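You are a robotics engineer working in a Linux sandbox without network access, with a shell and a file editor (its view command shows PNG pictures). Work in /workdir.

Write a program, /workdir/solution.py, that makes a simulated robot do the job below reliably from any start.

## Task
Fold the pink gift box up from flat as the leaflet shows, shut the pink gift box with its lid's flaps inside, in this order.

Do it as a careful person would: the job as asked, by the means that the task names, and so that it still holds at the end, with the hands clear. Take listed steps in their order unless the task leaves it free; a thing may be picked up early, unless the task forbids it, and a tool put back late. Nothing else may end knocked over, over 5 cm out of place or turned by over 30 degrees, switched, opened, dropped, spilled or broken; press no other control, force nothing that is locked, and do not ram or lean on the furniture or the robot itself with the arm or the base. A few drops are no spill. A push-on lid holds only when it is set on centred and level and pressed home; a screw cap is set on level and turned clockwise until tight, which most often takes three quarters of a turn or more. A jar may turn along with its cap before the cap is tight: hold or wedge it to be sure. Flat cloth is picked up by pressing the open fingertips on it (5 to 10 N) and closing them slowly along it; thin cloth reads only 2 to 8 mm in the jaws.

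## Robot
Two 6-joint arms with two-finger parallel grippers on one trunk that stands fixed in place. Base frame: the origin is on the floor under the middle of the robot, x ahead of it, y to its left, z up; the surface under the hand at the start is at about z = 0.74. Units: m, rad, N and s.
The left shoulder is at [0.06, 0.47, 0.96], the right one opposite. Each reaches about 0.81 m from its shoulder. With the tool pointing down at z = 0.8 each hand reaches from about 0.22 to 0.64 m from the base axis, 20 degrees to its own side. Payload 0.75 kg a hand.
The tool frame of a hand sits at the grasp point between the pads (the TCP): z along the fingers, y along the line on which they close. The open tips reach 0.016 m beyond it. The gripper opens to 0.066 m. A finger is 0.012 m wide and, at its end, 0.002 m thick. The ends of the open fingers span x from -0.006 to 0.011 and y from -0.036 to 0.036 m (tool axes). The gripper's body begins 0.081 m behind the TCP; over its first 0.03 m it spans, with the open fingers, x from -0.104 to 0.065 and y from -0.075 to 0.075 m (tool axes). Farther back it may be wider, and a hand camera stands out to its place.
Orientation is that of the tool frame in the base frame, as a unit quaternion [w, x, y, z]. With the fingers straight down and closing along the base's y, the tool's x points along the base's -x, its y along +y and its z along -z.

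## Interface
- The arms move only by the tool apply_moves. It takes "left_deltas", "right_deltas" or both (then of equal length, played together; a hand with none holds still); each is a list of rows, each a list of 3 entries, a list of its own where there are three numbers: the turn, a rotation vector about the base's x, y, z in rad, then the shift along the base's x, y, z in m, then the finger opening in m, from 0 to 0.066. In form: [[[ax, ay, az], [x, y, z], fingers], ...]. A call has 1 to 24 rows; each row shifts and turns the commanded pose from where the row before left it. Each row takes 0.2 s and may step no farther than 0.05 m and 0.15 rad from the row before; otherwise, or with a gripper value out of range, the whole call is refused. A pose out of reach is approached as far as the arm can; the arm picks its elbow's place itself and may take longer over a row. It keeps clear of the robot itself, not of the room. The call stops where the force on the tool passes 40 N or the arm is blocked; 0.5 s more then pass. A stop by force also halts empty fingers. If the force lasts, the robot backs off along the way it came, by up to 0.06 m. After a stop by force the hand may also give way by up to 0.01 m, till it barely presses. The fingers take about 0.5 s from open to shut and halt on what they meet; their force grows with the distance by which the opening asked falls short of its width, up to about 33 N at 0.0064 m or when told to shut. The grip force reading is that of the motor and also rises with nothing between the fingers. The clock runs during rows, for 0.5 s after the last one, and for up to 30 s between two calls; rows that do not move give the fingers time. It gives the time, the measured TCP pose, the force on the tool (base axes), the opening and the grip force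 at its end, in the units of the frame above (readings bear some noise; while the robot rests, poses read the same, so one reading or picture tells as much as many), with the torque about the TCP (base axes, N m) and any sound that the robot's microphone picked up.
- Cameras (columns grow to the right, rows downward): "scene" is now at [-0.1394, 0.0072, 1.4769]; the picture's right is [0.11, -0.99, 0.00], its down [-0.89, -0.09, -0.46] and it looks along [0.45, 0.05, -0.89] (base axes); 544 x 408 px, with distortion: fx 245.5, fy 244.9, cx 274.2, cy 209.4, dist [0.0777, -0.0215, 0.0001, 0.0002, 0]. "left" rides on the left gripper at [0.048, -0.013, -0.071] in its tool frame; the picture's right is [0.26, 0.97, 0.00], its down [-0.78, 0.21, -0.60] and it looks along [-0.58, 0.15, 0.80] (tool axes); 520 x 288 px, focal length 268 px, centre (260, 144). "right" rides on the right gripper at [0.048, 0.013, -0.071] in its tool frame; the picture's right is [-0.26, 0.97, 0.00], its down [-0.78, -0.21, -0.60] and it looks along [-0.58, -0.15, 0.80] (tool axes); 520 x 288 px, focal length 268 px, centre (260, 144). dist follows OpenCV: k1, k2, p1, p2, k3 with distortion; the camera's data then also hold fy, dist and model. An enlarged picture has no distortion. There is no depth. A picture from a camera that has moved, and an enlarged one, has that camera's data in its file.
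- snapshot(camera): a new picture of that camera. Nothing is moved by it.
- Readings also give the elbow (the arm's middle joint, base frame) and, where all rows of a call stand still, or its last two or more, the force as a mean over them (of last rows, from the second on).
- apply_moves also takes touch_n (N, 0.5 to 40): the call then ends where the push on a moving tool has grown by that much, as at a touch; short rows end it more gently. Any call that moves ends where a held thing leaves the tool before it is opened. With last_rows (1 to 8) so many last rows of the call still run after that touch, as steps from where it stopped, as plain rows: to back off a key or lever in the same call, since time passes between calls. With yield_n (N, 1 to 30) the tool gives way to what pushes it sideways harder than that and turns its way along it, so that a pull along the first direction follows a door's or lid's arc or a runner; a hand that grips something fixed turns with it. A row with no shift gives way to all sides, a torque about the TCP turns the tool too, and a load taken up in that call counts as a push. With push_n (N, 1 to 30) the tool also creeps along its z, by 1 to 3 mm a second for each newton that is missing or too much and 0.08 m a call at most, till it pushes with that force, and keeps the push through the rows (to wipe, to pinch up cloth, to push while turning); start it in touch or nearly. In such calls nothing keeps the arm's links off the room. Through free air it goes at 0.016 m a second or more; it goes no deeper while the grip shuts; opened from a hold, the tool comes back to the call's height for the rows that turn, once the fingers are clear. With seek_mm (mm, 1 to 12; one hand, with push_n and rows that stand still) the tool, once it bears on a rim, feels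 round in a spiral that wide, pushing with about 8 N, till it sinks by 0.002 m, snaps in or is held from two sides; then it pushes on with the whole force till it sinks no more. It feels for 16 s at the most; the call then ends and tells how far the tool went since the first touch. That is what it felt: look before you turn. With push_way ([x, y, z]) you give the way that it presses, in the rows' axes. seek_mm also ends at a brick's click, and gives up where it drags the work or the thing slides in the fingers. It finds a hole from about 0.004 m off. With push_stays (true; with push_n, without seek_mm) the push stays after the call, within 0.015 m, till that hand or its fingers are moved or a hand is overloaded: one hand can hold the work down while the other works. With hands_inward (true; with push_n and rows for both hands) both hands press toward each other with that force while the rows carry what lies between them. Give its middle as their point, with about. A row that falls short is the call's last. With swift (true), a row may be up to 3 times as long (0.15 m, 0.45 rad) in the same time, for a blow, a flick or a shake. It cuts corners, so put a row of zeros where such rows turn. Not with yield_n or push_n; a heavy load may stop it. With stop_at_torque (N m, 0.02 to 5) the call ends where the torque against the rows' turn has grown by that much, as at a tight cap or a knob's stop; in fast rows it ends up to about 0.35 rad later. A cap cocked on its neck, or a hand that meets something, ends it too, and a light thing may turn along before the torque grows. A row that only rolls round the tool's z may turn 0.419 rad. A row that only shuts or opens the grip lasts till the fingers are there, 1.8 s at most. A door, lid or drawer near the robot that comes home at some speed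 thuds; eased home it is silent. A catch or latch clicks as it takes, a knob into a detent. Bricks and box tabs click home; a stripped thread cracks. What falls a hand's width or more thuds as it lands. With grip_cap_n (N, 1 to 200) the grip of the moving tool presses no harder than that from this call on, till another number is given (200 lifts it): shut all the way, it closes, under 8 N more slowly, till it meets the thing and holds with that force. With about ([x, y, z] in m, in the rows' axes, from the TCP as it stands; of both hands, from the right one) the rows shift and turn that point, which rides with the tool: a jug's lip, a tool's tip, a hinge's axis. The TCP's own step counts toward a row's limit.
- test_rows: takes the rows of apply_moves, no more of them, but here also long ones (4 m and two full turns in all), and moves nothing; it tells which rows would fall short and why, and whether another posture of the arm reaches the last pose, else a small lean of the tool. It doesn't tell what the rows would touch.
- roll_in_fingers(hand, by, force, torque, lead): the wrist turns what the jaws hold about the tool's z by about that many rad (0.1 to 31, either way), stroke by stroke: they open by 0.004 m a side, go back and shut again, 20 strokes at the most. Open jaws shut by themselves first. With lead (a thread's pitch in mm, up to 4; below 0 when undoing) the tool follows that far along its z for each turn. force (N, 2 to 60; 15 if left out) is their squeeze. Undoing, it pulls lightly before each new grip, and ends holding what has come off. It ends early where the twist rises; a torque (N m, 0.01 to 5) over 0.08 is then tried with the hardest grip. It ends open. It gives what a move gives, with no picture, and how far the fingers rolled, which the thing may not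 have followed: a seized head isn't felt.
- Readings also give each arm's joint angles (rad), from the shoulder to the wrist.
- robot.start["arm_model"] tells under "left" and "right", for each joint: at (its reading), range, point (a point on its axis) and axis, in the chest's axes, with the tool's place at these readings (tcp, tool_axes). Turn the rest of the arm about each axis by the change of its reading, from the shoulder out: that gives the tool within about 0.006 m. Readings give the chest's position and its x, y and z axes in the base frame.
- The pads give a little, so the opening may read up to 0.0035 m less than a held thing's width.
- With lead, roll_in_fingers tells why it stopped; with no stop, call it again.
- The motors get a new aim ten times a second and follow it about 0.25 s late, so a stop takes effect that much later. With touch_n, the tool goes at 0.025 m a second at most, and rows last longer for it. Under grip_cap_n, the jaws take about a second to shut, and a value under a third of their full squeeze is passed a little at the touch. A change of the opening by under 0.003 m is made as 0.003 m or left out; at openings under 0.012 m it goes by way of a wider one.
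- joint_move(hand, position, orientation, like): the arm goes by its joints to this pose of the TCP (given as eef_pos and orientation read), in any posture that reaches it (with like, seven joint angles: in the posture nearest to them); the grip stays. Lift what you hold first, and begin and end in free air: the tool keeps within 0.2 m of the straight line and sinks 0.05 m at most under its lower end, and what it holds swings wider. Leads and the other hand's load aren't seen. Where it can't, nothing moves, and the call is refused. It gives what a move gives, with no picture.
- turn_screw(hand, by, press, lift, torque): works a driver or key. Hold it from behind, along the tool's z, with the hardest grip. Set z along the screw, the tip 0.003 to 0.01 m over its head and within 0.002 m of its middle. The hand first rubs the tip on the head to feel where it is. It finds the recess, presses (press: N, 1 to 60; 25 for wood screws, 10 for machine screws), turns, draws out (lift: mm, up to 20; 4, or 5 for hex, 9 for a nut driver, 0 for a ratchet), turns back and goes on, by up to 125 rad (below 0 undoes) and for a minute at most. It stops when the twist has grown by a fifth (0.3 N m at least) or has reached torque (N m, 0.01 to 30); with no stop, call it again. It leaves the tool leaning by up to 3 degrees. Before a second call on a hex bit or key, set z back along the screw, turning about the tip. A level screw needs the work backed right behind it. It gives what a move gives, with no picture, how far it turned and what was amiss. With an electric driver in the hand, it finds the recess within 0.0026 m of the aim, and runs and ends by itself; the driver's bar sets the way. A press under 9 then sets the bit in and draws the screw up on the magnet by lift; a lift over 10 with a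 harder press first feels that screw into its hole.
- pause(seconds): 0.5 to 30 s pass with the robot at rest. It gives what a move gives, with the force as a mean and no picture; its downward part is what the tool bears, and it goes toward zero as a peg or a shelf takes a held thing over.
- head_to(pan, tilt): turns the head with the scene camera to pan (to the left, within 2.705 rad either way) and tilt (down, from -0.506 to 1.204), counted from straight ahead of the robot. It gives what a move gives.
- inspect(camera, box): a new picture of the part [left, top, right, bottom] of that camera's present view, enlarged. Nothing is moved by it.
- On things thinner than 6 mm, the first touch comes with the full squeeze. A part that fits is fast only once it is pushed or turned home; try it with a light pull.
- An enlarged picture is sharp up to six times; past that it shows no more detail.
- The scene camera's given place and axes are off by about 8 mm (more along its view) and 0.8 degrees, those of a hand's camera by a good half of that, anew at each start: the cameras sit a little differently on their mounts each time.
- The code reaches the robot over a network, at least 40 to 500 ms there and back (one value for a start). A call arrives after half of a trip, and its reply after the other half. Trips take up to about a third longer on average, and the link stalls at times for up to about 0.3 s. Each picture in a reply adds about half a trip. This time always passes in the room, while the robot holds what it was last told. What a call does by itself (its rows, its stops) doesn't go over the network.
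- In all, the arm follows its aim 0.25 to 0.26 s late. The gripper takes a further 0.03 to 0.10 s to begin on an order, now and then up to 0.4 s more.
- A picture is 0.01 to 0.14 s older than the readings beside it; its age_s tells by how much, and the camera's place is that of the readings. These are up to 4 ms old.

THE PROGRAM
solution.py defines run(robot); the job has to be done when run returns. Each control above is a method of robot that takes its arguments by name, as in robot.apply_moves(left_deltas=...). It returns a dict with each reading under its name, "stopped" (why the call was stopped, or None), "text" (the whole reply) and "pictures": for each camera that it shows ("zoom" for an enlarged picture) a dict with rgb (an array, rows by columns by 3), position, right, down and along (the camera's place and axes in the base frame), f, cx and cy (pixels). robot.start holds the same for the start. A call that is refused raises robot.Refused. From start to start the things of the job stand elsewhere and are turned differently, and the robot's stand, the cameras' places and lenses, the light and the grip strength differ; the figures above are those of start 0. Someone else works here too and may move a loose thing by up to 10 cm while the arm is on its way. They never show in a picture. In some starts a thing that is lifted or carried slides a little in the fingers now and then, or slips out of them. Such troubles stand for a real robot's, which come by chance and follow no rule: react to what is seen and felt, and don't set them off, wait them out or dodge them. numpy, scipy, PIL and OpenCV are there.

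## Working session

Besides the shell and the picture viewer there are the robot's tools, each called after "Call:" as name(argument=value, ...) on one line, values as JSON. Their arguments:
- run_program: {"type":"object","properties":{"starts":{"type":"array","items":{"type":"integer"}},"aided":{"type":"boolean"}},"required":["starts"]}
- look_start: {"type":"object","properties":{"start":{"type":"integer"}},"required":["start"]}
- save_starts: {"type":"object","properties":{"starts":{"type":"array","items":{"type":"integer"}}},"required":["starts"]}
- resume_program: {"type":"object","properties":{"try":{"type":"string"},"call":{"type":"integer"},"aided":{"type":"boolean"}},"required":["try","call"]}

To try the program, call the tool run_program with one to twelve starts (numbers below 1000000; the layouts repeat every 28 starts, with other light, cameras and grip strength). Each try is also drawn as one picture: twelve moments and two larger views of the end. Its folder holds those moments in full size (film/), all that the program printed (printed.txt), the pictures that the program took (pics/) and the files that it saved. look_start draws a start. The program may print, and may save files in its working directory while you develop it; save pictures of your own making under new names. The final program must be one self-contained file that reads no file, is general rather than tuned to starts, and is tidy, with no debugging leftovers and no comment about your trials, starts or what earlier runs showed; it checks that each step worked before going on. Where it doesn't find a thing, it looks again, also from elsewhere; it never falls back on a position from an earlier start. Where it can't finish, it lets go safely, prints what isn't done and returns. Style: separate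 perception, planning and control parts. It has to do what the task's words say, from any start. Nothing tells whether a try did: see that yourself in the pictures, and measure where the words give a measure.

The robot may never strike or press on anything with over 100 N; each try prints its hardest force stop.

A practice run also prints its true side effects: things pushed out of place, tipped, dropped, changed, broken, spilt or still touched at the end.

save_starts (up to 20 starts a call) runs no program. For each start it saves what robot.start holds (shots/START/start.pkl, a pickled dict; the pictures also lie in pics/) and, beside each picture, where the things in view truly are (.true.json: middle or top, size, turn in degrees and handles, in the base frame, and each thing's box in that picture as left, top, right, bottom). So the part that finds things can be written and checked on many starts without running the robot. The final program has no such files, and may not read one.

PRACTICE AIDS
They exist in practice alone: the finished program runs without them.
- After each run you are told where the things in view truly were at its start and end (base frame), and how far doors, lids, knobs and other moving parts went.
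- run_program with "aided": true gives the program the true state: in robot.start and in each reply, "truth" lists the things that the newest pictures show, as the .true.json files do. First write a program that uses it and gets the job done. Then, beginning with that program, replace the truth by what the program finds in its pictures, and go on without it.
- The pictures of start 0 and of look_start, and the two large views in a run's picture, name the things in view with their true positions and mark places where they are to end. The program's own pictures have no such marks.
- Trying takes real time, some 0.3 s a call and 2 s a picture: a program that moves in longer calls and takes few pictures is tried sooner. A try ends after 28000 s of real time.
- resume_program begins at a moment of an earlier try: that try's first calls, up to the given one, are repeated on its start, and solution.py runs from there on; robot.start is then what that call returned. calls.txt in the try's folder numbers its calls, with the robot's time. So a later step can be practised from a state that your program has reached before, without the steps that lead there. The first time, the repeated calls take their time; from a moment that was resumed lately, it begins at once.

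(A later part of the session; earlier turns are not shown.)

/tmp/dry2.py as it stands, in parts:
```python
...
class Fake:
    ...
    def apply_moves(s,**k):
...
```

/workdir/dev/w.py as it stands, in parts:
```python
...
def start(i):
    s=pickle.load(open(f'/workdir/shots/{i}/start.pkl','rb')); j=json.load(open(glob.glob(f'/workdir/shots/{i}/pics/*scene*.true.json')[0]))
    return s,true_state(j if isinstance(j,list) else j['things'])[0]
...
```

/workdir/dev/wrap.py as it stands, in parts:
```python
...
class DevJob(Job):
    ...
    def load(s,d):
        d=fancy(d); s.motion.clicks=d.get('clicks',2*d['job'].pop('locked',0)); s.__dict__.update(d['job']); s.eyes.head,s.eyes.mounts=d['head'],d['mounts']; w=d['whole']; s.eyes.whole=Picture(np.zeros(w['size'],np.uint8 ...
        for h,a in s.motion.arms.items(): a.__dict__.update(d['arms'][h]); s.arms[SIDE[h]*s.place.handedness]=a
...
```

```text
truly, at the start (base frame, m): pink gift box middle [0.474, -0.043, 0.741], turned 18.0 degrees; pink gift box left front ear middle [0.399, -0.174, 0.741], turned to -0.0 degrees (shut 90.0, open 0.0); pink gift box left lid wing middle [0.315, 0.108, 0.741], turned to 0.0 degrees (shut 90.0, open 0.0); pink gift box lid middle [0.414, 0.138, 0.741], turned to 0.0 degrees (shut 90.0, open 0.0); pink gift box left back ear middle [0.336, 0.014, 0.741], turned to 0.0 degrees (shut 90.0, open 0.0); pink gift box left side middle [0.367, -0.079, 0.741], turned to 0.0 degrees (shut 90.0, open 0.0); pink gift box lid flap middle [0.386, 0.222, 0.741], turned to 0.0 degrees (shut 90.0, open 0.0); pink gift box back wall middle [0.443, 0.05, 0.741], turned to -0.0 degrees (shut 90.0, open 0.0); pink gift box inner wall middle [0.521, -0.183, 0.741], turned to 0.0 degrees (shut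 90.0, open 0.0); pink gift box wall top middle [0.513, -0.16, 0.741], turned to 0.0 degrees (shut 90.0, open 0.0); pink gift box front wall middle [0.505, -0.137, 0.741], turned to -0.0 degrees (shut 90.0, open 0.0); pink gift box right lid wing middle [0.511, 0.173, 0.741], turned to 0.0 degrees (shut 90.0, open 0.0); pink gift box right back ear middle [0.551, 0.085, 0.741], turned to 0.0 degrees (shut 90.0, open 0.0); pink gift box right front ear middle [0.613, -0.103, 0.741], turned to 0.0 degrees (shut 90.0, open 0.0); pink gift box right side middle [0.582, -0.008, 0.741], turned to 0.0 degrees (shut 90.0, open 0.0)
truly, at the end (base frame, m): pink gift box middle [0.413, 0.014, 0.741], turned 0.0 degrees; pink gift box wall top middle [0.413, -0.059, 0.784], turned to 91.1 degrees (shut 90.0, open 0.0); pink gift box front wall middle [0.413, -0.063, 0.763], turned to 89.3 degrees (shut 90.0, open 0.0); pink gift box inner wall middle [0.413, -0.056, 0.763], turned to 88.0 degrees (shut 90.0, open 0.0); pink gift box lid flap middle [0.413, -0.051, 0.765], turned to 85.8 degrees (shut 90.0, open 0.0); pink gift box back wall middle [0.413, 0.092, 0.763], turned to 87.2 degrees (shut 90.0, open 0.0); pink gift box left back ear middle [0.346, 0.088, 0.763], turned to 89.3 degrees (shut 90.0, open 0.0); pink gift box lid middle [0.413, 0.021, 0.783], turned to 93.7 degrees (shut 90.0, open 0.0); pink gift box left lid wing middle [0.329, 0.019, 0.767], turned to 99.4 degrees (shut 90.0, open 0.0); pink gift box left side middle [0.321, 0.014, 0.763], turned to 89.3 degrees (shut 90.0, open 0.0); pink gift box right lid wing middle [0.498, 0.018, 0.767], turned to 98.6 degrees (shut 90.0, open 0.0); pink gift box right side middle [0.505, 0.014, 0.763], turned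 to 89.3 degrees (shut 90.0, open 0.0); blue vent cap middle [0.495, 0.56, 0.748], turned -90.0 degrees; refill bottle middle [0.585, 0.56, 0.767], turned -90.0 degrees; leaflet middle [0.744, 0.044, 0.873], turned -88.0 degrees
truly, parts that move: pink gift box left front ear turns from 90 (shut) to 0 (open) degrees: -0 at the start, -0.2 to 152.2 on the way, 89.5 at the end; pink gift box left lid wing turns from 90 (shut) to 0 (open) degrees: 0 at the start, -1.5 to 172 on the way, 99.4 at the end; pink gift box lid turns from 90 (shut) to 0 (open) degrees: 0 at the start, -1.9 to 93.7 on the way, 93.7 at the end; pink gift box left back ear turns from 90 (shut) to 0 (open) degrees: 0 at the start, -0.1 to 150.5 on the way, 89.3 at the end; pink gift box left side turns from 90 (shut) to 0 (open) degrees: 0 at the start, 0 to 133.8 on the way, 89.3 at the end; pink gift box lid flap turns from 90 (shut) to 0 (open) degrees: 0 at the start, 0 to 118.5 on the way, 85.8 at the end; pink gift box back wall turns from 90 (shut) to 0 (open) degrees: -0 at the start, -2.6 to 90.6 on the way, 87.2 at the end; pink gift box inner wall turns from 90 (shut) to 0 (open) degrees: 0 at the start, 0 to 110.1 on the way, 88 at the end

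start 70: the program ran to its end; ended at 1279 s after 585 calls; force stops 0; side effects: none; picture: runs/092_start70/film.png
truly, at the start (base frame, m): pink gift box middle [0.463, -0.054, 0.741], turned 3.0 degrees; pink gift box left lid wing middle [0.349, 0.134, 0.741], turned to 0.0 degrees (shut 90.0, open 0.0); pink gift box lid middle [0.452, 0.137, 0.741], turned to 0.0 degrees (shut 90.0, open 0.0); pink gift box left back ear middle [0.344, 0.037, 0.741], turned to 0.0 degrees (shut 90.0, open 0.0); pink gift box back wall middle [0.457, 0.044, 0.741], turned to -0.0 degrees (shut 90.0, open 0.0); pink gift box lid flap middle [0.447, 0.225, 0.741], turned to 0.0 degrees (shut 90.0, open 0.0); pink gift box right lid wing middle [0.555, 0.146, 0.741], turned to 0.0 degrees (shut 90.0, open 0.0); pink gift box right back ear middle [0.57, 0.05, 0.741], turned to 0.0 degrees (shut 90.0, open 0.0); pink gift box left side middle [0.35, -0.06, 0.741], turned to 0.0 degrees (shut 90.0, open 0.0); pink gift box inner wall middle [0.471, -0.201, 0.741], turned to 0.0 degrees (shut 90.0, open 0.0); pink gift box wall top middle [0.469, -0.177, 0.741], turned to -0.0 degrees (shut 90.0, open 0.0); pink gift box right side middle [0.576, -0.048, 0.741], turned to 0.0 degrees (shut 90.0, open 0.0); pink gift box left front ear middle [0.355, -0.16, 0.741], turned to -0.0 degrees (shut 90.0, open 0.0); pink gift box front wall middle [0.468, -0.152, 0.741], turned to -0.0 degrees (shut 90.0, open 0.0); pink gift box right front ear middle [0.581, -0.148, 0.741], turned to -0.0 degrees (shut 90.0, open 0.0); leaflet middle [0.741, 0.016, 0.873], turned -88.0 degrees
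truly, at the end (base frame, m): pink gift box middle [0.412, 0.01, 0.741], turned -1.0 degrees; pink gift box wall top middle [0.411, -0.064, 0.784], turned to 94.3 degrees (shut 90.0, open 0.0); pink gift box front wall middle [0.411, -0.067, 0.763], turned to 89.3 degrees (shut 90.0, open 0.0); pink gift box inner wall middle [0.411, -0.06, 0.763], turned to 84.7 degrees (shut 90.0, open 0.0); pink gift box lid flap middle [0.411, -0.056, 0.766], turned to 86.0 degrees (shut 90.0, open 0.0); pink gift box back wall middle [0.413, 0.087, 0.763], turned to 87.1 degrees (shut 90.0, open 0.0); pink gift box left back ear middle [0.345, 0.084, 0.763], turned to 89.3 degrees (shut 90.0, open 0.0); pink gift box lid middle [0.412, 0.017, 0.784], turned to 93.4 degrees (shut 90.0, open 0.0); pink gift box left lid wing middle [0.327, 0.015, 0.768], turned to 98.8 degrees (shut 90.0, open 0.0); pink gift box left side middle [0.32, 0.011, 0.763], turned to 89.6 degrees (shut 90.0, open 0.0); pink gift box right lid wing middle [0.496, 0.013, 0.768], turned to 99.4 degrees (shut 90.0, open 0.0); pink gift box right side middle [0.504, 0.009, 0.763], turned to 89.6 degrees (shut 90.0, open 0.0); blue vent cap middle [0.495, 0.56, 0.748], turned -90.0 degrees; refill bottle middle [0.585, 0.56, 0.767], turned -90.0 degrees; leaflet middle [0.741, 0.016, 0.873], turned -88.0 degrees
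truly, parts that move: pink gift box left lid wing turns from 90 (shut) to 0 (open) degrees: 0 at the start, -1.5 to 172 on the way, 98.8 at the end; pink gift box lid turns from 90 (shut) to 0 (open) degrees: 0 at the start, -1.6 to 93.4 on the way, 93.4 at the end; pink gift box left back ear turns from 90 (shut) to 0 (open) degrees: 0 at the start, 0 to 151.9 on the way, 89.3 at the end; pink gift box back wall turns from 90 (shut) to 0 (open) degrees: -0 at the start, -1.9 to 90.6 on the way, 87.1 at the end; pink gift box lid flap turns from 90 (shut) to 0 (open) degrees: 0 at the start, 0 to 117.1 on the way, 86 at the end; pink gift box right lid wing turns from 90 (shut) to 0 (open) degrees: 0 at the start, -0.1 to 172 on the way, 99.4 at the end; pink gift box right back ear turns from 90 (shut) to 0 (open) degrees: 0 at the start, -1.6 to 148.7 on the way, 89.3 at the end; pink gift box left side turns from 90 (shut) to 0 (open) degrees: 0 at the start, 0 to 134 on the way, 89.6 at the end

start 71: the program ran to its end; ended at 1106 s after 606 calls; force stops 0; side effects: none; picture: runs/092_start71/film.png
truly, at the start (base frame, m): pink gift box middle [0.469, -0.045, 0.741], turned 12.0 degrees; pink gift box left back ear middle [0.339, 0.028, 0.741], turned to 0.0 degrees (shut 90.0, open 0.0); pink gift box left lid wing middle [0.329, 0.124, 0.741], turned to 0.0 degrees (shut 90.0, open 0.0); pink gift box back wall middle [0.449, 0.051, 0.741], turned to -0.0 degrees (shut 90.0, open 0.0); pink gift box lid middle [0.43, 0.143, 0.741], turned to 0.0 degrees (shut 90.0, open 0.0); pink gift box left front ear middle [0.379, -0.166, 0.741], turned to -0.0 degrees (shut 90.0, open 0.0); pink gift box left side middle [0.358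, -0.068, 0.741], turned to 0.0 degrees (shut 90.0, open 0.0); pink gift box lid flap middle [0.413, 0.229, 0.741], turned to 0.0 degrees (shut 90.0, open 0.0); pink gift box front wall middle [0.489, -0.141, 0.741], turned to -0.0 degrees (shut 90.0, open 0.0); pink gift box wall top middle [0.494, -0.165, 0.741], turned to 0.0 degrees (shut 90.0, open 0.0); pink gift box inner wall middle [0.499, -0.189, 0.741], turned to 0.0 degrees (shut 90.0, open 0.0); pink gift box right lid wing middle [0.531, 0.166, 0.741], turned to 0.0 degrees (shut 90.0, open 0.0); pink gift box right back ear middle [0.56, 0.074, 0.741], turned to 0.0 degrees (shut 90.0, open 0.0); pink gift box right side middle [0.58, -0.022, 0.741], turned to 0.0 degrees (shut 90.0, open 0.0); pink gift box right front ear middle [0.6, -0.12, 0.741], turned to -0.0 degrees (shut 90.0, open 0.0); leaflet middle [0.74, 0.032, 0.873], turned -89.0 degrees
truly, at the end (base frame, m): pink gift box middle [0.421, 0.015, 0.741], turned 0.0 degrees; pink gift box wall top middle [0.421, -0.058, 0.784], turned to 92.1 degrees (shut 90.0, open 0.0); pink gift box front wall middle [0.421, -0.062, 0.763], turned to 89.3 degrees (shut 90.0, open 0.0); pink gift box inner wall middle [0.421, -0.054, 0.763], turned to 87.0 degrees (shut 90.0, open 0.0); pink gift box lid flap middle [0.421, -0.05, 0.763], turned to 85.2 degrees (shut 90.0, open 0.0); pink gift box left back ear middle [0.354, 0.089, 0.763], turned to 89.3 degrees (shut 90.0, open 0.0); pink gift box back wall middle [0.422, 0.093, 0.763], turned to 87.2 degrees (shut 90.0, open 0.0); pink gift box lid middle [0.421, 0.022, 0.782], turned to 94.4 degrees (shut 90.0, open 0.0); pink gift box left side middle [0.329, 0.016, 0.763], turned to 89.4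 degrees (shut 90.0, open 0.0); pink gift box left lid wing middle [0.337, 0.021, 0.766], turned to 98.4 degrees (shut 90.0, open 0.0); pink gift box right lid wing middle [0.506, 0.019, 0.766], turned to 98.2 degrees (shut 90.0, open 0.0); pink gift box right side middle [0.513, 0.014, 0.763], turned to 89.4 degrees (shut 90.0, open 0.0); blue vent cap middle [0.495, 0.56, 0.748], turned -90.0 degrees; refill bottle middle [0.585, 0.56, 0.767], turned -90.0 degrees; leaflet middle [0.74, 0.032, 0.873], turned -89.0 degrees
truly, parts that move: pink gift box left back ear turns from 90 (shut) to 0 (open) degrees: 0 at the start, 0 to 151.4 on the way, 89.3 at the end; pink gift box left lid wing turns from 90 (shut) to 0 (open) degrees: 0 at the start, -1.4 to 172 on the way, 98.4 at the end; pink gift box back wall turns from 90 (shut) to 0 (open) degrees: -0 at the start, -1.9 to 90.6 on the way, 87.2 at the end; pink gift box lid turns from 90 (shut) to 0 (open) degrees: 0 at the start, -1.6 to 94.4 on the way, 94.4 at the end; pink gift box left front ear turns from 90 (shut) to 0 (open) degrees: -0 at the start, -0.3 to 149.4 on the way, 89.5 at the end; pink gift box left side turns from 90 (shut) to 0 (open) degrees: 0 at the start, 0 to 133.9 on the way, 89.4 at the end; pink gift box lid flap turns from 90 (shut) to 0 (open) degrees: 0 at the start, 0 to 118.6 on the way, 85.2 at the end; pink gift box front wall turns from 90 (shut) to 0 (open) degrees: -0 at the start, -1.8 to 91.4 on the way, 89.3 at the end

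start 72: the program ran to its end; ended at 1098 s after 570 calls; force stops 0; side effects: none; picture: runs/092_start72/film.png
truly, at the start (base frame, m): pink gift box middle [0.443, -0.013, 0.741], turned -8.0 degrees; pink gift box left back ear middle [0.345, 0.099, 0.741], turned to 0.0 degrees (shut 90.0, open 0.0); pink gift box left lid wing middle [0.367, 0.193, 0.741], turned to 0.0 degrees (shut 90.0, open 0.0); pink gift box left side middle [0.331, 0.002, 0.741], turned to 0.0 degrees (shut 90.0, open 0.0); pink gift box back wall middle [0.457, 0.084, 0.741], turned to -0.0 degrees (shut 90.0, open 0.0); pink gift box left front ear middle [0.318, -0.097, 0.741], turned to 0.0 degrees (shut 90.0, open 0.0); pink gift box lid middle [0.469, 0.176, 0.741], turned to 0.0 degrees (shut 90.0, open 0.0); pink gift box inner wall middle [0.423, -0.159, 0.741], turned to -0.0 degrees (shut 90.0, open 0.0); pink gift box wall top middle [0.427, -0.135, 0.741], turned to -0.0 degrees (shut 90.0, open 0.0); pink gift box front wall middle [0.43, -0.11, 0.741], turned to -0.0 degrees (shut 90.0, open 0.0); pink gift box lid flap middle [0.481, 0.264, 0.741], turned to 0.0 degrees (shut 90.0, open 0.0); pink gift box right back ear middle [0.568, 0.068, 0.741], turned to 0.0 degrees (shut 90.0, open 0.0); pink gift box right lid wing middle [0.572, 0.165, 0.741], turned to 0.0 degrees (shut 90.0, open 0.0); pink gift box right front ear middle [0.542, -0.128, 0.741], turned to -0.0 degrees (shut 90.0, open 0.0); pink gift box right side middle [0.555, -0.028, 0.741], turned to 0.0 degrees (shut 90.0, open 0.0)
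truly, at the end (base frame, m): pink gift box middle [0.413, 0.002, 0.741], turned -1.0 degrees; pink gift box wall top middle [0.412, -0.071, 0.784], turned to 91.9 degrees (shut 90.0, open 0.0); pink gift box front wall middle [0.412, -0.075, 0.763], turned to 89.3 degrees (shut 90.0, open 0.0); pink gift box inner wall middle [0.412, -0.067, 0.763], turned to 87.1 degrees (shut 90.0, open 0.0); pink gift box lid flap middle [0.412, -0.063, 0.762], turned to 84.8 degrees (shut 90.0, open 0.0); pink gift box back wall middle [0.414, 0.08, 0.763], turned to 87.4 degrees (shut 90.0, open 0.0); pink gift box left back ear middle [0.347, 0.077, 0.763], turned to 89.6 degrees (shut 90.0, open 0.0); pink gift box lid middle [0.413, 0.009, 0.782], turned to 94.7 degrees (shut 90.0, open 0.0); pink gift box left side middle [0.321, 0.004, 0.763], turned to 89.5 degrees (shut 90.0, open 0.0); pink gift box left lid wing middle [0.328, 0.008, 0.766], turned to 98.8 degrees (shut 90.0, open 0.0); pink gift box right lid wing middle [0.497, 0.006, 0.766], turned to 99.0 degrees (shut 90.0, open 0.0); pink gift box right side middle [0.505, 0.001, 0.763], turned to 89.5 degrees (shut 90.0, open 0.0); blue vent cap middle [0.495, 0.56, 0.748], turned -90.0 degrees; leaflet middle [0.732, -0.028, 0.873], turned -92.0 degrees; refill bottle middle [0.585, 0.56, 0.767], turned -90.0 degrees
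truly, parts that move: pink gift box left back ear turns from 90 (shut) to 0 (open) degrees: 0 at the start, 0 to 150.6 on the way, 89.6 at the end; pink gift box left lid wing turns from 90 (shut) to 0 (open) degrees: 0 at the start, -1.5 to 172 on the way, 98.8 at the end; pink gift box left side turns from 90 (shut) to 0 (open) degrees: 0 at the start, 0 to 133.7 on the way, 89.5 at the end; pink gift box back wall turns from 90 (shut) to 0 (open) degrees: -0 at the start, -1.3 to 90.6 on the way, 87.4 at the end; pink gift box left front ear turns from 90 (shut) to 0 (open) degrees: 0 at the start, -0.2 to 151 on the way, 89.5 at the end; pink gift box lid turns from 90 (shut) to 0 (open) degrees: 0 at the start, -1.6 to 94.7 on the way, 94.7 at the end; pink gift box inner wall turns from 90 (shut) to 0 (open) degrees: -0 at the start, -0 to 110.6 on the way, 87.1 at the end; pink gift box wall top turns from 90 (shut) to 0 (open) degrees: -0 at the start, -0.2 to 98.8 on the way, 91.9 at the end
```

```bash
cd /workdir; grep -h -E "MISHAP|!!" runs/092_start*/out.txt | grep -v "heard: click" | cut -c1-200; dev/o 92 62 | grep -B3 -A4 MISHAP; python3 - <<'E'
import pickle,numpy as np
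np.set_printoptions(precision=1,suppress=True,linewidth=200)
L=pickle.load(open('/workdir/runs/092_start62/log.pkl','rb'))
k=[e['n'] for e in L if e['r'].get('stopped') and '40 N' in e['r']['stopped']][0]
for e in L:
    if k-6<=e['n']<=k+4 and 'left_eef_pos' in e['r']:
        r=e['r']; print(e['n'],e['name'],r['t'],np.array(r['left_eef_pos'])*1000,np.degrees(r['left_joint angles']),r['left_wrist_force'],r['left_moment'],'| R',np.array(r['right_eef_pos'])*1000,r['right_wrist_force'],bool(r.get('stopped')))
E
```

```text
314 !! stopped in row 4 (left hand): the force on the tool passed its limit at 40 N 
314 MISHAP a move was stopped in row 4 (left hand): the force on the tool passed its limit at 40 N roll_front:1567/press_tabs:1589/go:1204
259 == rolling the front wall in t=500
311 !! heard: click, click
314 !! stopped in row 4 (left hand): the force on the tool passed its limit at 40 N 
314 MISHAP a move was stopped in row 4 (left hand): the force on the tool passed its limit at 40 N roll_front:1567/press_tabs:1589/go:1204
315   . off 6.3 z 1.64 tilt 0 417 -32 1 L[-91 -59 48]e[0 0 0]w0 F[ 4 -68 11]e[-9 6 -5]w9
325  seen 426 -33 1.9   IW=98(saw 103) NFE=90 WT=81(saw 77) FW=89 NS=89 FFE=90 FS=91
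325 == raising the wings t=621
369  seen 424 -196 1.6   IW=98(saw 103) WT=81(saw 76) NW=72 FW=25
308 apply_moves 600.1 [ 316.8 -104.5  827.7] [ 75.9  50.6   0.   65.  -47.9  47.4  -5.8] [-1.4, 5.8, 1.5] [0.05, -0.05, 0.1] | R [ 437.3 -113.2  770. ] [-0.3, 1.0, 10.2] False
309 apply_moves 601.2 [ 344.4 -100.5  809. ] [ 73.1  53.7   0.   62.6 -47.9  45.8  -8. ] [-3.7, 11.4, 2.9] [0.2, -0.1, 0.12] | R [ 437.3 -113.2  770. ] [-0.7, 0.9, 10.5] False
310 apply_moves 602.4 [ 337.9 -105.2  796.9] [ 73.7  54.9   0.   62.7 -49.   44.2  -6. ] [-2.2, 8.3, 2.8] [0.16, 0.09, 0.22] | R [ 437.3 -113.2  769.9] [1.0, -0.1, 9.8] False
311 apply_moves 604.2 [ 337.8 -105.   794. ] [ 73.7  55.2   0.   62.8 -49.2  43.9  -6.2] [1.3, -6.2, 15.5] [0.24, -0.24, 0.25] | R [ 437.1 -113.3  769.3] [1.0, 0.8, 7.2] False
312 apply_moves 605.9 [ 337.7 -105.2  794.4] [ 73.6  55.1   0.   62.9 -49.2  43.8  -6.2] [2.9, -5.9, -6.7] [0.08, -0.05, 0.04] | R [ 437.  -113.3  769.3] [-1.7, 0.5, 10.4] False
313 apply_moves 607.9 [ 336.1 -102.6  794.7] [ 73.6  54.7   0.   63.1 -47.7  44.3  -8.5] [6.2, -17.3, -14.1] [-0.18, -0.02, -0.39] | R [ 435.7 -111.5  769.3] [-0.9, 1.2, 10.2] False
314 apply_moves 609.6 [325.8 -92.4 794.2] [ 74.7  53.7   0.   65.  -47.8  47.   -6.9] [-1.5, 0.4, 1.2] [0.08, -0.02, 0.15] | R [ 430.5 -106.8  769. ] [1.2, 0.4, -0.1] True
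316 apply_moves 611.2 [ 328.8 -101.2  807.2] [ 74.6  53.3   0.   63.5 -47.7  46.8  -7.5] [1.5, -1.7, -6.9] [-0.19, -0.03, -0.19] | R [ 441.2 -107.8  779.1] [3.5, 2.3, -5.5] False
317 apply_moves 612.6 [294.  -92.1 842.8] [ 77.9  46.    0.   70.4 -47.7  48.8  -5.8] [3.7, -12.9, -5.0] [-0.13, -0.03, -0.22] | R [ 441.5 -107.3  779.9] [3.1, 2.3, -5.7] False
318 apply_moves 613.9 [294.  -91.5 842.6] [ 77.9  45.9   0.   70.6 -47.7  48.9  -5.8] [3.5, -13.7, -4.9] [-0.17, -0.04, -0.2] | R [ 442.6 -103.1  785.4] [1.2, 1.2, -5.2] False
```

```bash
cd /workdir && cat > solution.py <<'E'
import numpy as np, cv2
np.set_printoptions(precision=1,suppress=True,linewidth=200)
def show(tag,r):
    print(tag,np.array(r['left_eef_pos'])*1000,np.degrees(r['left_joint angles']),r['left_wrist_force'],r['left_moment'],r['left_gripper_width'],r['left_finger_force'],'|R',np.array(r['right_eef_pos'])*1000,r['right_wrist_force'],r.get('stopped'))
def save(n,r): cv2.imwrite(n+'.png',next(iter(r['pictures'].values()))['rgb'][...,::-1])
def run(robot):
    show('start',robot.start)
    save('L',robot.snapshot(camera='left')); save('R',robot.snapshot(camera='right'))
    r=robot.snapshot(camera='scene'); save('S',r)
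    p=r['pictures']['scene']; d=np.array(robot.start['left_eef_pos'])+[0.03,0,0.04]-p['position']
    u=p['cx']+p['f']*(d@p['right'])/(d@p['along']); v=p['cy']+p['f']*(d@p['down'])/(d@p['along'])
    save('SZ',robot.inspect(camera='scene',box=[int(u-70),int(v-52),int(u+70),int(v+52)]))
    save('LZ',robot.inspect(camera='left',box=[160,100,400,288]))
    z=[0,0,0]
    show('dwell',robot.apply_moves(left_deltas=[[z,z,0]]*4))
    show('open4',robot.apply_moves(left_deltas=[[z,z,0.004]]*4))
    save('L2',robot.snapshot(camera='left'))
    for k in range(4): show('up',robot.apply_moves(left_deltas=[[z,[0,0,0.004],0.004],[z,z,0.004]]))
    save('L3',robot.snapshot(camera='left'))
E
grep -n "def lean" -A12 src/c_planning.py | head -40
```

```text
37:def lean(toward, tilt, roll=0):
38-    """Tool axes: the fingers lean by tilt from straight down toward a heading; unrolled, the jaws are level."""
39-    return turn(UP, toward) @ turn(EY, -tilt) @ DOWN @ turn(UP, roll)
40-
41-
42-def finger_at(point, axes, opening, way):
43-    """The pose that has, of the two fingertips, the one farther along this way at the point."""
44-    return Pose(point - np.sign(axes[:, 1] @ way) * axes[:, 1] * opening / 2, axes, opening)
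45-
46-
47-def resting_on(point, axes, overlap=0):
48-    """Shut fingers whose lower edge rests on a point, so far behind their tips."""
49-    downward = -np.sign(round(axes[2, 0], 3)) * axes[:, 0]
--
83:def leans(toward, tilt, flank):
84-    """Tool axes for a pressing hand, the wished-for ones first; with a flank, on edge toward it."""
85-    options = [(swing, other) for swing in range(-40, 41, 10) for other in range(15, 51, 5)]
86-    return [on_edge(toward + swing, other, flank) if flank else lean(toward + swing, other)
87-            for swing, other in sorted(options, key=lambda option: abs(option[0]) / 2 + abs(option[1] - tilt))]
88-
89-
90-def polar(radius, angle, behind=0.0):
91-    """In a crease's cross-section (outward, up): a point of a panel at this angle, or so far behind it."""
92-    return np.array([radius * cos(angle) + behind * sin(angle), radius * sin(angle) - behind * cos(angle)])
93-
94-
95-class Crease(namedtuple('Crease', 'name hinge out width toward slant rake', defaults=(0, 0, 18))):
```

Call:
resume_program(try="092_start62", call=313, aided=true)

```text
start 62: the program ran to its end; ended at 618 s after 13 calls; force stops 0; side effects: gift box front is still touched; gift box roll is still touched; gift box inner is still touched; gift box does not stay where it was left; picture: runs/093_start62/film.png
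truly, at the start (base frame, m): pink gift box middle [0.472, -0.111, 0.741], turned -1.0 degrees; pink gift box left lid wing middle [0.372, 0.085, 0.741], turned to 0.0 degrees (shut 90.0, open 0.0); pink gift box left back ear middle [0.36, -0.011, 0.741], turned to 0.0 degrees (shut 90.0, open 0.0); pink gift box lid middle [0.475, 0.08, 0.741], turned to 0.0 degrees (shut 90.0, open 0.0); pink gift box back wall middle [0.473, -0.013, 0.741], turned to -0.0 degrees (shut 90.0, open 0.0); pink gift box lid flap middle [0.477, 0.169, 0.741], turned to 0.0 degrees (shut 90.0, open 0.0); pink gift box left side middle [0.358, -0.109, 0.741], turned to 0.0 degrees (shut 90.0, open 0.0); pink gift box left front ear middle [0.357, -0.209, 0.741], turned to -0.0 degrees (shut 90.0, open 0.0); pink gift box wall top middle [0.469, -0.234, 0.741], turned to -0.0 degrees (shut 90.0, open 0.0); pink gift box inner wall middle [0.469, -0.258, 0.741], turned to 0.0 degrees (shut 90.0, open 0.0); pink gift box front wall middle [0.47, -0.209, 0.741], turned to -0.0 degrees (shut 90.0, open 0.0); pink gift box right lid wing middle [0.578, 0.081, 0.741], turned to 0.0 degrees (shut 90.0, open 0.0); pink gift box right back ear middle [0.586, -0.015, 0.741], turned to 0.0 degrees (shut 90.0, open 0.0); pink gift box right front ear middle [0.583, -0.213, 0.741], turned to -0.0 degrees (shut 90.0, open 0.0); pink gift box right side middle [0.585, -0.113, 0.741], turned to 0.0 degrees (shut 90.0, open 0.0); leaflet middle [0.727, 0.0, 0.873], turned -90.0 degrees
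truly, at the end (base frame, m): pink gift box middle [0.419, -0.034, 0.743], turned 1.0 degrees; pink gift box inner wall middle [0.42, -0.105, 0.766], turned to 98.8 degrees (shut 90.0, open 0.0); pink gift box front wall middle [0.42, -0.111, 0.764], turned to 89.6 degrees (shut 90.0, open 0.0); pink gift box wall top middle [0.42, -0.108, 0.786], turned to 81.7 degrees (shut 90.0, open 0.0); pink gift box left side middle [0.327, -0.036, 0.766], turned to 88.7 degrees (shut 90.0, open 0.0); pink gift box right side middle [0.51, -0.033, 0.763], turned to 90.9 degrees (shut 90.0, open 0.0); pink gift box right back ear middle [0.485, 0.044, 0.763], turned to 80.8 degrees (shut 90.0, open 0.0); pink gift box back wall middle [0.417, 0.064, 0.743], turned to -0.0 degrees (shut 90.0, open 0.0); pink gift box lid middle [0.416, 0.157, 0.743], turned to -0.0 degrees (shut 90.0, open 0.0); pink gift box right lid wing middle [0.519, 0.161, 0.742], turned to 1.1 degrees (shut 90.0, open 0.0); leaflet middle [0.727, 0.0, 0.873], turned -90.0 degrees; pink gift box lid flap middle [0.415, 0.245, 0.743], turned to 0.5 degrees (shut 90.0, open 0.0)
truly, parts that move: pink gift box left lid wing turns from 90 (shut) to 0 (open) degrees: 0 at the start, -1.4 to 0.5 on the way, 0.1 at the end; pink gift box left back ear turns from 90 (shut) to 0 (open) degrees: 0 at the start, 0 to 147.1 on the way, 80.6 at the end; pink gift box lid turns from 90 (shut) to 0 (open) degrees: 0 at the start, -0.1 to 11 on the way, -0 at the end; pink gift box back wall turns from 90 (shut) to 0 (open) degrees: -0 at the start, -1.9 to 5.1 on the way, -0 at the end; pink gift box lid flap turns from 90 (shut) to 0 (open) degrees: 0 at the start, 0 to 0.6 on the way, 0.5 at the end; pink gift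 box left side turns from 90 (shut) to 0 (open) degrees: 0 at the start, 0 to 133.7 on the way, 88.7 at the end; pink gift box left front ear turns from 90 (shut) to 0 (open) degrees: -0 at the start, -0.3 to 148.5 on the way, 89.6 at the end; pink gift box wall top turns from 90 (shut) to 0 (open) degrees: -0 at the start, -0.3 to 98 on the way, 81.7 at the end
start [ 336.3 -102.5  794.5] [ 73.6  54.7   0.   63.1 -47.7  44.3  -8.5] [6.4, -15.9, -14.9] [-0.23, 0.01, -0.36] 0.0 21.4 |R [ 435.8 -111.7  769.5] [-0.7, 1.4, 10.9] None
dwell [ 336.1 -102.2  795.4] [ 73.6  54.6   0.   63.2 -47.6  44.4  -8.4] [6.4, -14.2, -13.8] [-0.18, 0.01, -0.28] 0.0 21.7 |R [ 435.7 -111.5  769.6] [0.1, 0.3, 11.0] None
open4 [ 336.9 -102.4  798.4] [ 73.5  54.3   0.   63.3 -47.6  44.4  -8.1] [4.0, -9.6, -11.5] [-0.1, 0.0, -0.11] 0.0045 2.0 |R [ 434.4 -110.7  768.9] [0.6, 1.8, 11.5] None
up [ 336.7 -102.   798.6] [ 73.5  54.2   0.   63.3 -47.5  44.5  -8.6] [5.4, -10.9, -13.6] [-0.21, -0.02, -0.23] 0.0045 0.9 |R [ 434.3 -110.6  769. ] [0.0, 2.1, 10.8] None
up [ 336.6 -101.3  798.8] [ 73.5  54.2   0.   63.3 -47.3  44.7  -9.1] [7.1, -17.9, -15.7] [-0.21, -0.04, -0.27] 0.0043 1.2 |R [ 434.1 -110.3  769.1] [0.3, 2.5, 11.0] None
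up [ 336.  -100.5  798.9] [ 73.6  54.1   0.   63.3 -47.   45.   -9.7] [5.7, -13.8, -16.2] [-0.26, -0.04, -0.32] 0.0043 0.7 |R [ 433.6 -109.6  769.2] [0.1, 2.3, 10.9] None
up [335.7 -99.7 798.9] [ 73.6  54.1   0.   63.3 -46.7  45.3 -10.1] [6.6, -16.7, -17.7] [-0.21, -0.04, -0.31] 0.0043 1.4 |R [ 433.2 -109.2  769.2] [-0.3, 2.7, 12.0] None
```

```bash
cd /workdir/runs/093_start62 && ls . pics | head -30; python3 - <<'E'
import cv2,numpy as np
ims=[cv2.imread(n+'.png') for n in ('SZ','LZ','R','L3')]
ims=[cv2.resize(i,(760,int(760*i.shape[0]/i.shape[1])),interpolation=cv2.INTER_CUBIC) for i in ims]
h=max(ims[0].shape[0],ims[1].shape[0]); pad=lambda i,h:np.pad(i,((0,h-i.shape[0]),(0,0),(0,0)))
cv2.imwrite('/tmp/m.png',np.vstack([np.hstack([pad(ims[0],h),pad(ims[1],h)]),np.hstack(ims[2:])]))
E
```

```text
.:
L.png
L2.png
L3.png
LZ.png
R.png
S.png
SZ.png
calls.txt
film
film.png
pics
printed.txt
solution.py

pics:
358_left.json
358_left.png
359_right.json
359_right.png
360_scene.json
360_scene.png
361_zoom.json
361_zoom.png
362_zoom.json
362_zoom.png
365_left.json
365_left.png
370_left.json
370_left.png
```

View /tmp/m.png

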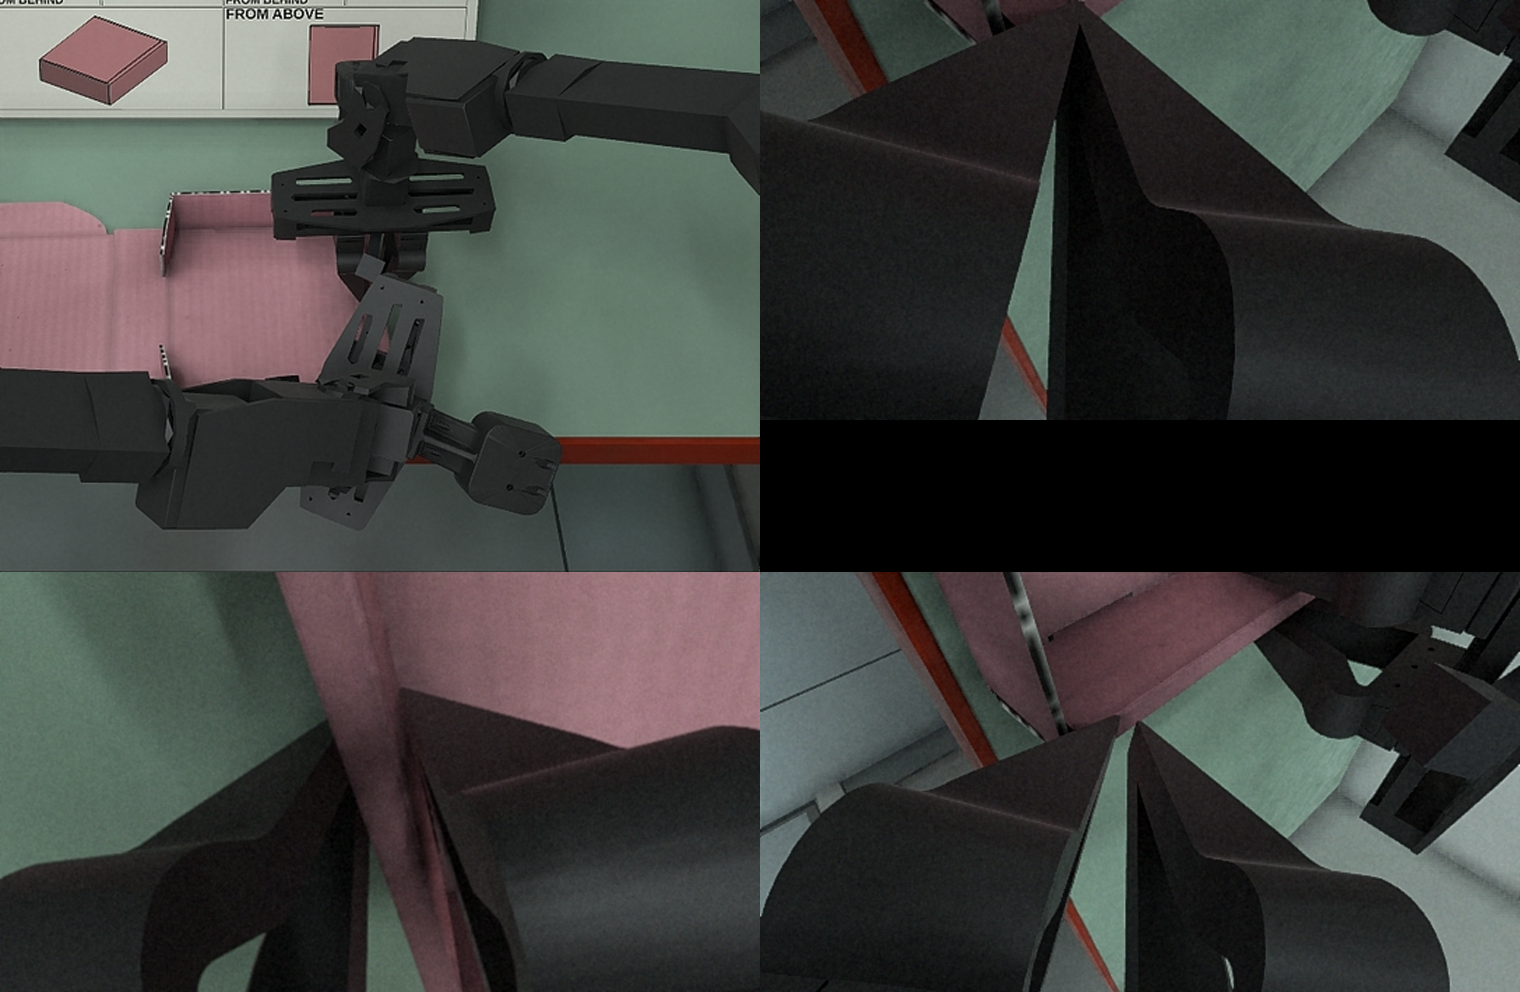

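```bash
cd /workdir && cat > solution.py <<'E'
import numpy as np, cv2
from scipy.spatial.transform import Rotation
np.set_printoptions(precision=1,suppress=True,linewidth=200)
def show(tag,r):
    print(tag,np.array(r['left_eef_pos'])*1000,r['left_wrist_force'],r['left_moment'],'|R',np.array(r['right_eef_pos'])*1000,r['right_wrist_force'],r.get('stopped'))
def save(n,r): cv2.imwrite(n+'.png',next(iter(r['pictures'].values()))['rgb'][...,::-1])
def run(robot):
    z=[0,0,0]; w,*xyz=robot.start['left_orientation']; R=Rotation.from_quat([*xyz,w]).as_matrix(); print(R*10)
    show('down',robot.apply_moves(left_deltas=[[z,[0,0,-0.004],0]]*4+[[z,z,0]]))
    save('LZ',robot.inspect(camera='left',box=[200,70,340,150]))
    for k in range(6):
        show('back',robot.apply_moves(left_deltas=[[z,(-R[:,2]*0.006).tolist(),0],[z,z,0]]))
    save('L3',robot.inspect(camera='left',box=[200,70,340,150]))
    for k in range(3): show('up',robot.apply_moves(left_deltas=[[z,[0,0,0.008],0],[z,z,0]]))
    save('L4',robot.snapshot(camera='left'))
E
```

```text
(no output)
```

Call:
resume_program(try="092_start62", call=313, aided=true)

```text
start 62: the program ran to its end; ended at 621 s after 13 calls; force stops 1, the hardest at 40 N; side effects: gift box front is still touched; gift box inner is still touched; picture: runs/094_start62/film.png
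truly, at the start (base frame, m): pink gift box middle [0.472, -0.111, 0.741], turned -1.0 degrees; pink gift box left lid wing middle [0.372, 0.085, 0.741], turned to 0.0 degrees (shut 90.0, open 0.0); pink gift box left back ear middle [0.36, -0.011, 0.741], turned to 0.0 degrees (shut 90.0, open 0.0); pink gift box lid middle [0.475, 0.08, 0.741], turned to 0.0 degrees (shut 90.0, open 0.0); pink gift box back wall middle [0.473, -0.013, 0.741], turned to -0.0 degrees (shut 90.0, open 0.0); pink gift box lid flap middle [0.477, 0.169, 0.741], turned to 0.0 degrees (shut 90.0, open 0.0); pink gift box left side middle [0.358, -0.109, 0.741], turned to 0.0 degrees (shut 90.0, open 0.0); pink gift box left front ear middle [0.357, -0.209, 0.741], turned to -0.0 degrees (shut 90.0, open 0.0); pink gift box wall top middle [0.469, -0.234, 0.741], turned to -0.0 degrees (shut 90.0, open 0.0); pink gift box inner wall middle [0.469, -0.258, 0.741], turned to 0.0 degrees (shut 90.0, open 0.0); pink gift box front wall middle [0.47, -0.209, 0.741], turned to -0.0 degrees (shut 90.0, open 0.0); pink gift box right lid wing middle [0.578, 0.081, 0.741], turned to 0.0 degrees (shut 90.0, open 0.0); pink gift box right back ear middle [0.586, -0.015, 0.741], turned to 0.0 degrees (shut 90.0, open 0.0); pink gift box right front ear middle [0.583, -0.213, 0.741], turned to -0.0 degrees (shut 90.0, open 0.0); pink gift box right side middle [0.585, -0.113, 0.741], turned to 0.0 degrees (shut 90.0, open 0.0); leaflet middle [0.727, 0.0, 0.873], turned -90.0 degrees
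truly, at the end (base frame, m): pink gift box middle [0.411, -0.028, 0.742], turned 1.0 degrees; pink gift box inner wall middle [0.413, -0.098, 0.764], turned to 98.8 degrees (shut 90.0, open 0.0); pink gift box front wall middle [0.413, -0.104, 0.763], turned to 89.5 degrees (shut 90.0, open 0.0); pink gift box wall top middle [0.413, -0.101, 0.785], turned to 81.7 degrees (shut 90.0, open 0.0); pink gift box left front ear middle [0.348, -0.102, 0.764], turned to 89.6 degrees (shut 90.0, open 0.0); pink gift box left side middle [0.319, -0.03, 0.763], turned to 88.8 degrees (shut 90.0, open 0.0); pink gift box right side middle [0.502, -0.026, 0.763], turned to 90.9 degrees (shut 90.0, open 0.0); pink gift box right back ear middle [0.476, 0.051, 0.763], turned to 80.8 degrees (shut 90.0, open 0.0); pink gift box back wall middle [0.409, 0.071, 0.742], turned to -0.0 degrees (shut 90.0, open 0.0); pink gift box lid middle [0.407, 0.164, 0.741], turned to 0.0 degrees (shut 90.0, open 0.0); pink gift box left lid wing middle [0.304, 0.164, 0.742], turned to 0.1 degrees (shut 90.0, open 0.0); pink gift box right lid wing middle [0.51, 0.169, 0.742], turned to 1.1 degrees (shut 90.0, open 0.0); leaflet middle [0.727, 0.0, 0.873], turned -90.0 degrees; pink gift box lid flap middle [0.405, 0.252, 0.742], turned to 0.5 degrees (shut 90.0, open 0.0)
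truly, parts that move: pink gift box left lid wing turns from 90 (shut) to 0 (open) degrees: 0 at the start, 0 to 0.1 on the way, 0.1 at the end; pink gift box left back ear turns from 90 (shut) to 0 (open) degrees: 0 at the start, 0 to 0 on the way, 0 at the end; pink gift box lid turns from 90 (shut) to 0 (open) degrees: 0 at the start, 0 to 0 on the way, 0 at the end; pink gift box back wall turns from 90 (shut) to 0 (open) degrees: -0 at the start, -0 to -0 on the way, -0 at the end; pink gift box lid flap turns from 90 (shut) to 0 (open) degrees: 0 at the start, 0 to 0.5 on the way, 0.5 at the end; pink gift box left side turns from 90 (shut) to 0 (open) degrees: 0 at the start, 0 to 88.8 on the way, 88.8 at the end; pink gift box left front ear turns from 90 (shut) to 0 (open) degrees: -0 at the start, -0 to 90 on the way, 89.6 at the end; pink gift box wall top turns from 90 (shut) to 0 (open) degrees: -0 at the start, -0 to 81.7 on the way, 81.7 at the end
[[ 3.8  7.   6.1]
 [ 9.3 -2.8 -2.5]
 [-0.   6.6 -7.5]]
down [ 336.5 -104.1  795.1] [3.0, -9.2, -5.0] [0.16, 0.1, 0.28] |R [ 436.1 -112.5  769.3] [3.6, 3.1, 9.2] None
back [ 335.5 -102.3  794.5] [6.1, -19.2, -8.8] [0.07, -0.01, 0.1] |R [ 435.2 -111.7  768.9] [-1.0, 0.5, 10.2] None
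back [333.5 -99.4 794.6] [6.8, -18.5, -11.3] [-0.05, 0.07, -0.11] |R [ 433.6 -110.1  768.8] [-2.0, 0.8, 9.6] None
back [331.5 -96.3 794.5] [8.8, -18.8, -13.4] [-0.19, 0.08, -0.35] |R [ 431.3 -107.9  769. ] [-2.3, 1.5, 10.8] None
back [329.7 -93.7 794.6] [9.6, -22.5, -15.9] [-0.25, 0.08, -0.32] |R [ 429.7 -106.   768.8] [-2.8, 2.0, 10.4] None
back [327.9 -91.3 794.5] [13.0, -27.9, -19.3] [-0.24, 0.09, -0.32] |R [ 428.2 -104.6  768.5] [-3.1, 2.2, 10.8] None
back [325.8 -88.1 794.3] [0.5, -0.2, -1.3] [0.15, -0.03, 0.19] |R [ 426.4 -102.9  768.9] [1.7, 1.5, -0.6] stopped in row 2 (left hand): the force on the tool passed its limit at 40 N (the readings are from after the stop); the commanded pose is now the measured one
up [325.  -87.  794.3] [1.1, -2.9, -4.3] [-0.2, -0.05, -0.16] |R [ 426.1 -102.4  768.9] [0.7, 1.4, 0.8] None
up [324.5 -85.3 795.8] [1.2, -5.5, -6.2] [-0.16, -0.04, -0.23] |R [ 426.  -102.4  768.9] [0.5, 1.3, 0.6] None
up [324.3 -86.3 805. ] [1.7, -7.5, -6.6] [-0.19, -0.04, -0.16] |R [ 426.  -102.4  768.9] [1.7, 0.6, 0.7] None
```

```bash
cd /workdir && dev/mk final && wc -l solution.py && grep -n -E "truth|open\(|pickle|imwrite|imread|np\.load|np\.save" solution.py; sed -n 1,40p solution.py; tail -12 solution.py; python3 -c "
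import importlib.util,sys
s=importlib.util.spec_from_file_location('s','/workdir/solution.py');m=importlib.util.module_from_spec(s);s.loader.exec_module(m);print('ok',m.run)"; md5sum solution.py; cp solution.py dev/final_candidate1.py
```

```text
1788 solution.py
"""Folds a flat mailer box up with two arms and shuts its lid.

Lengths are in mm, angles in degrees and forces in N. Moves are planned in the box's own axes.
"""
import re
from collections import Counter, namedtuple
from contextlib import suppress
from itertools import product

import cv2
import numpy as np
from scipy.ndimage import map_coordinates
from scipy.optimize import least_squares
from scipy.spatial.transform import Rotation

# ======================================================================== geometry

EX, EY, UP = np.eye(3)
ZERO = np.zeros(3)
TABLE_Z = 740.0


class Mishap(Exception):
    """Something did not go as planned; the step under way has to start over."""


def sin(degrees):
    return np.sin(np.radians(degrees))


def cos(degrees):
    return np.cos(np.radians(degrees))


def heading(v):
    return np.degrees(np.arctan2(v[1], v[0]))


def length(v):
    return float(np.linalg.norm(v))
            self.attempt(*step)
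            if self.edge is not None and not self.check():
                return name
        return None


def run(robot):
    undone = Job(robot).work()
    if undone:
        print(f'Not done: {undone}, and all that comes after it.')
    else:
        print('Done: the box is folded up and its lid is shut.')
ok <function run at 0x7f3eca0deca0>
dcd06bb9153f6bc3406908c07ea54a10  solution.py
```

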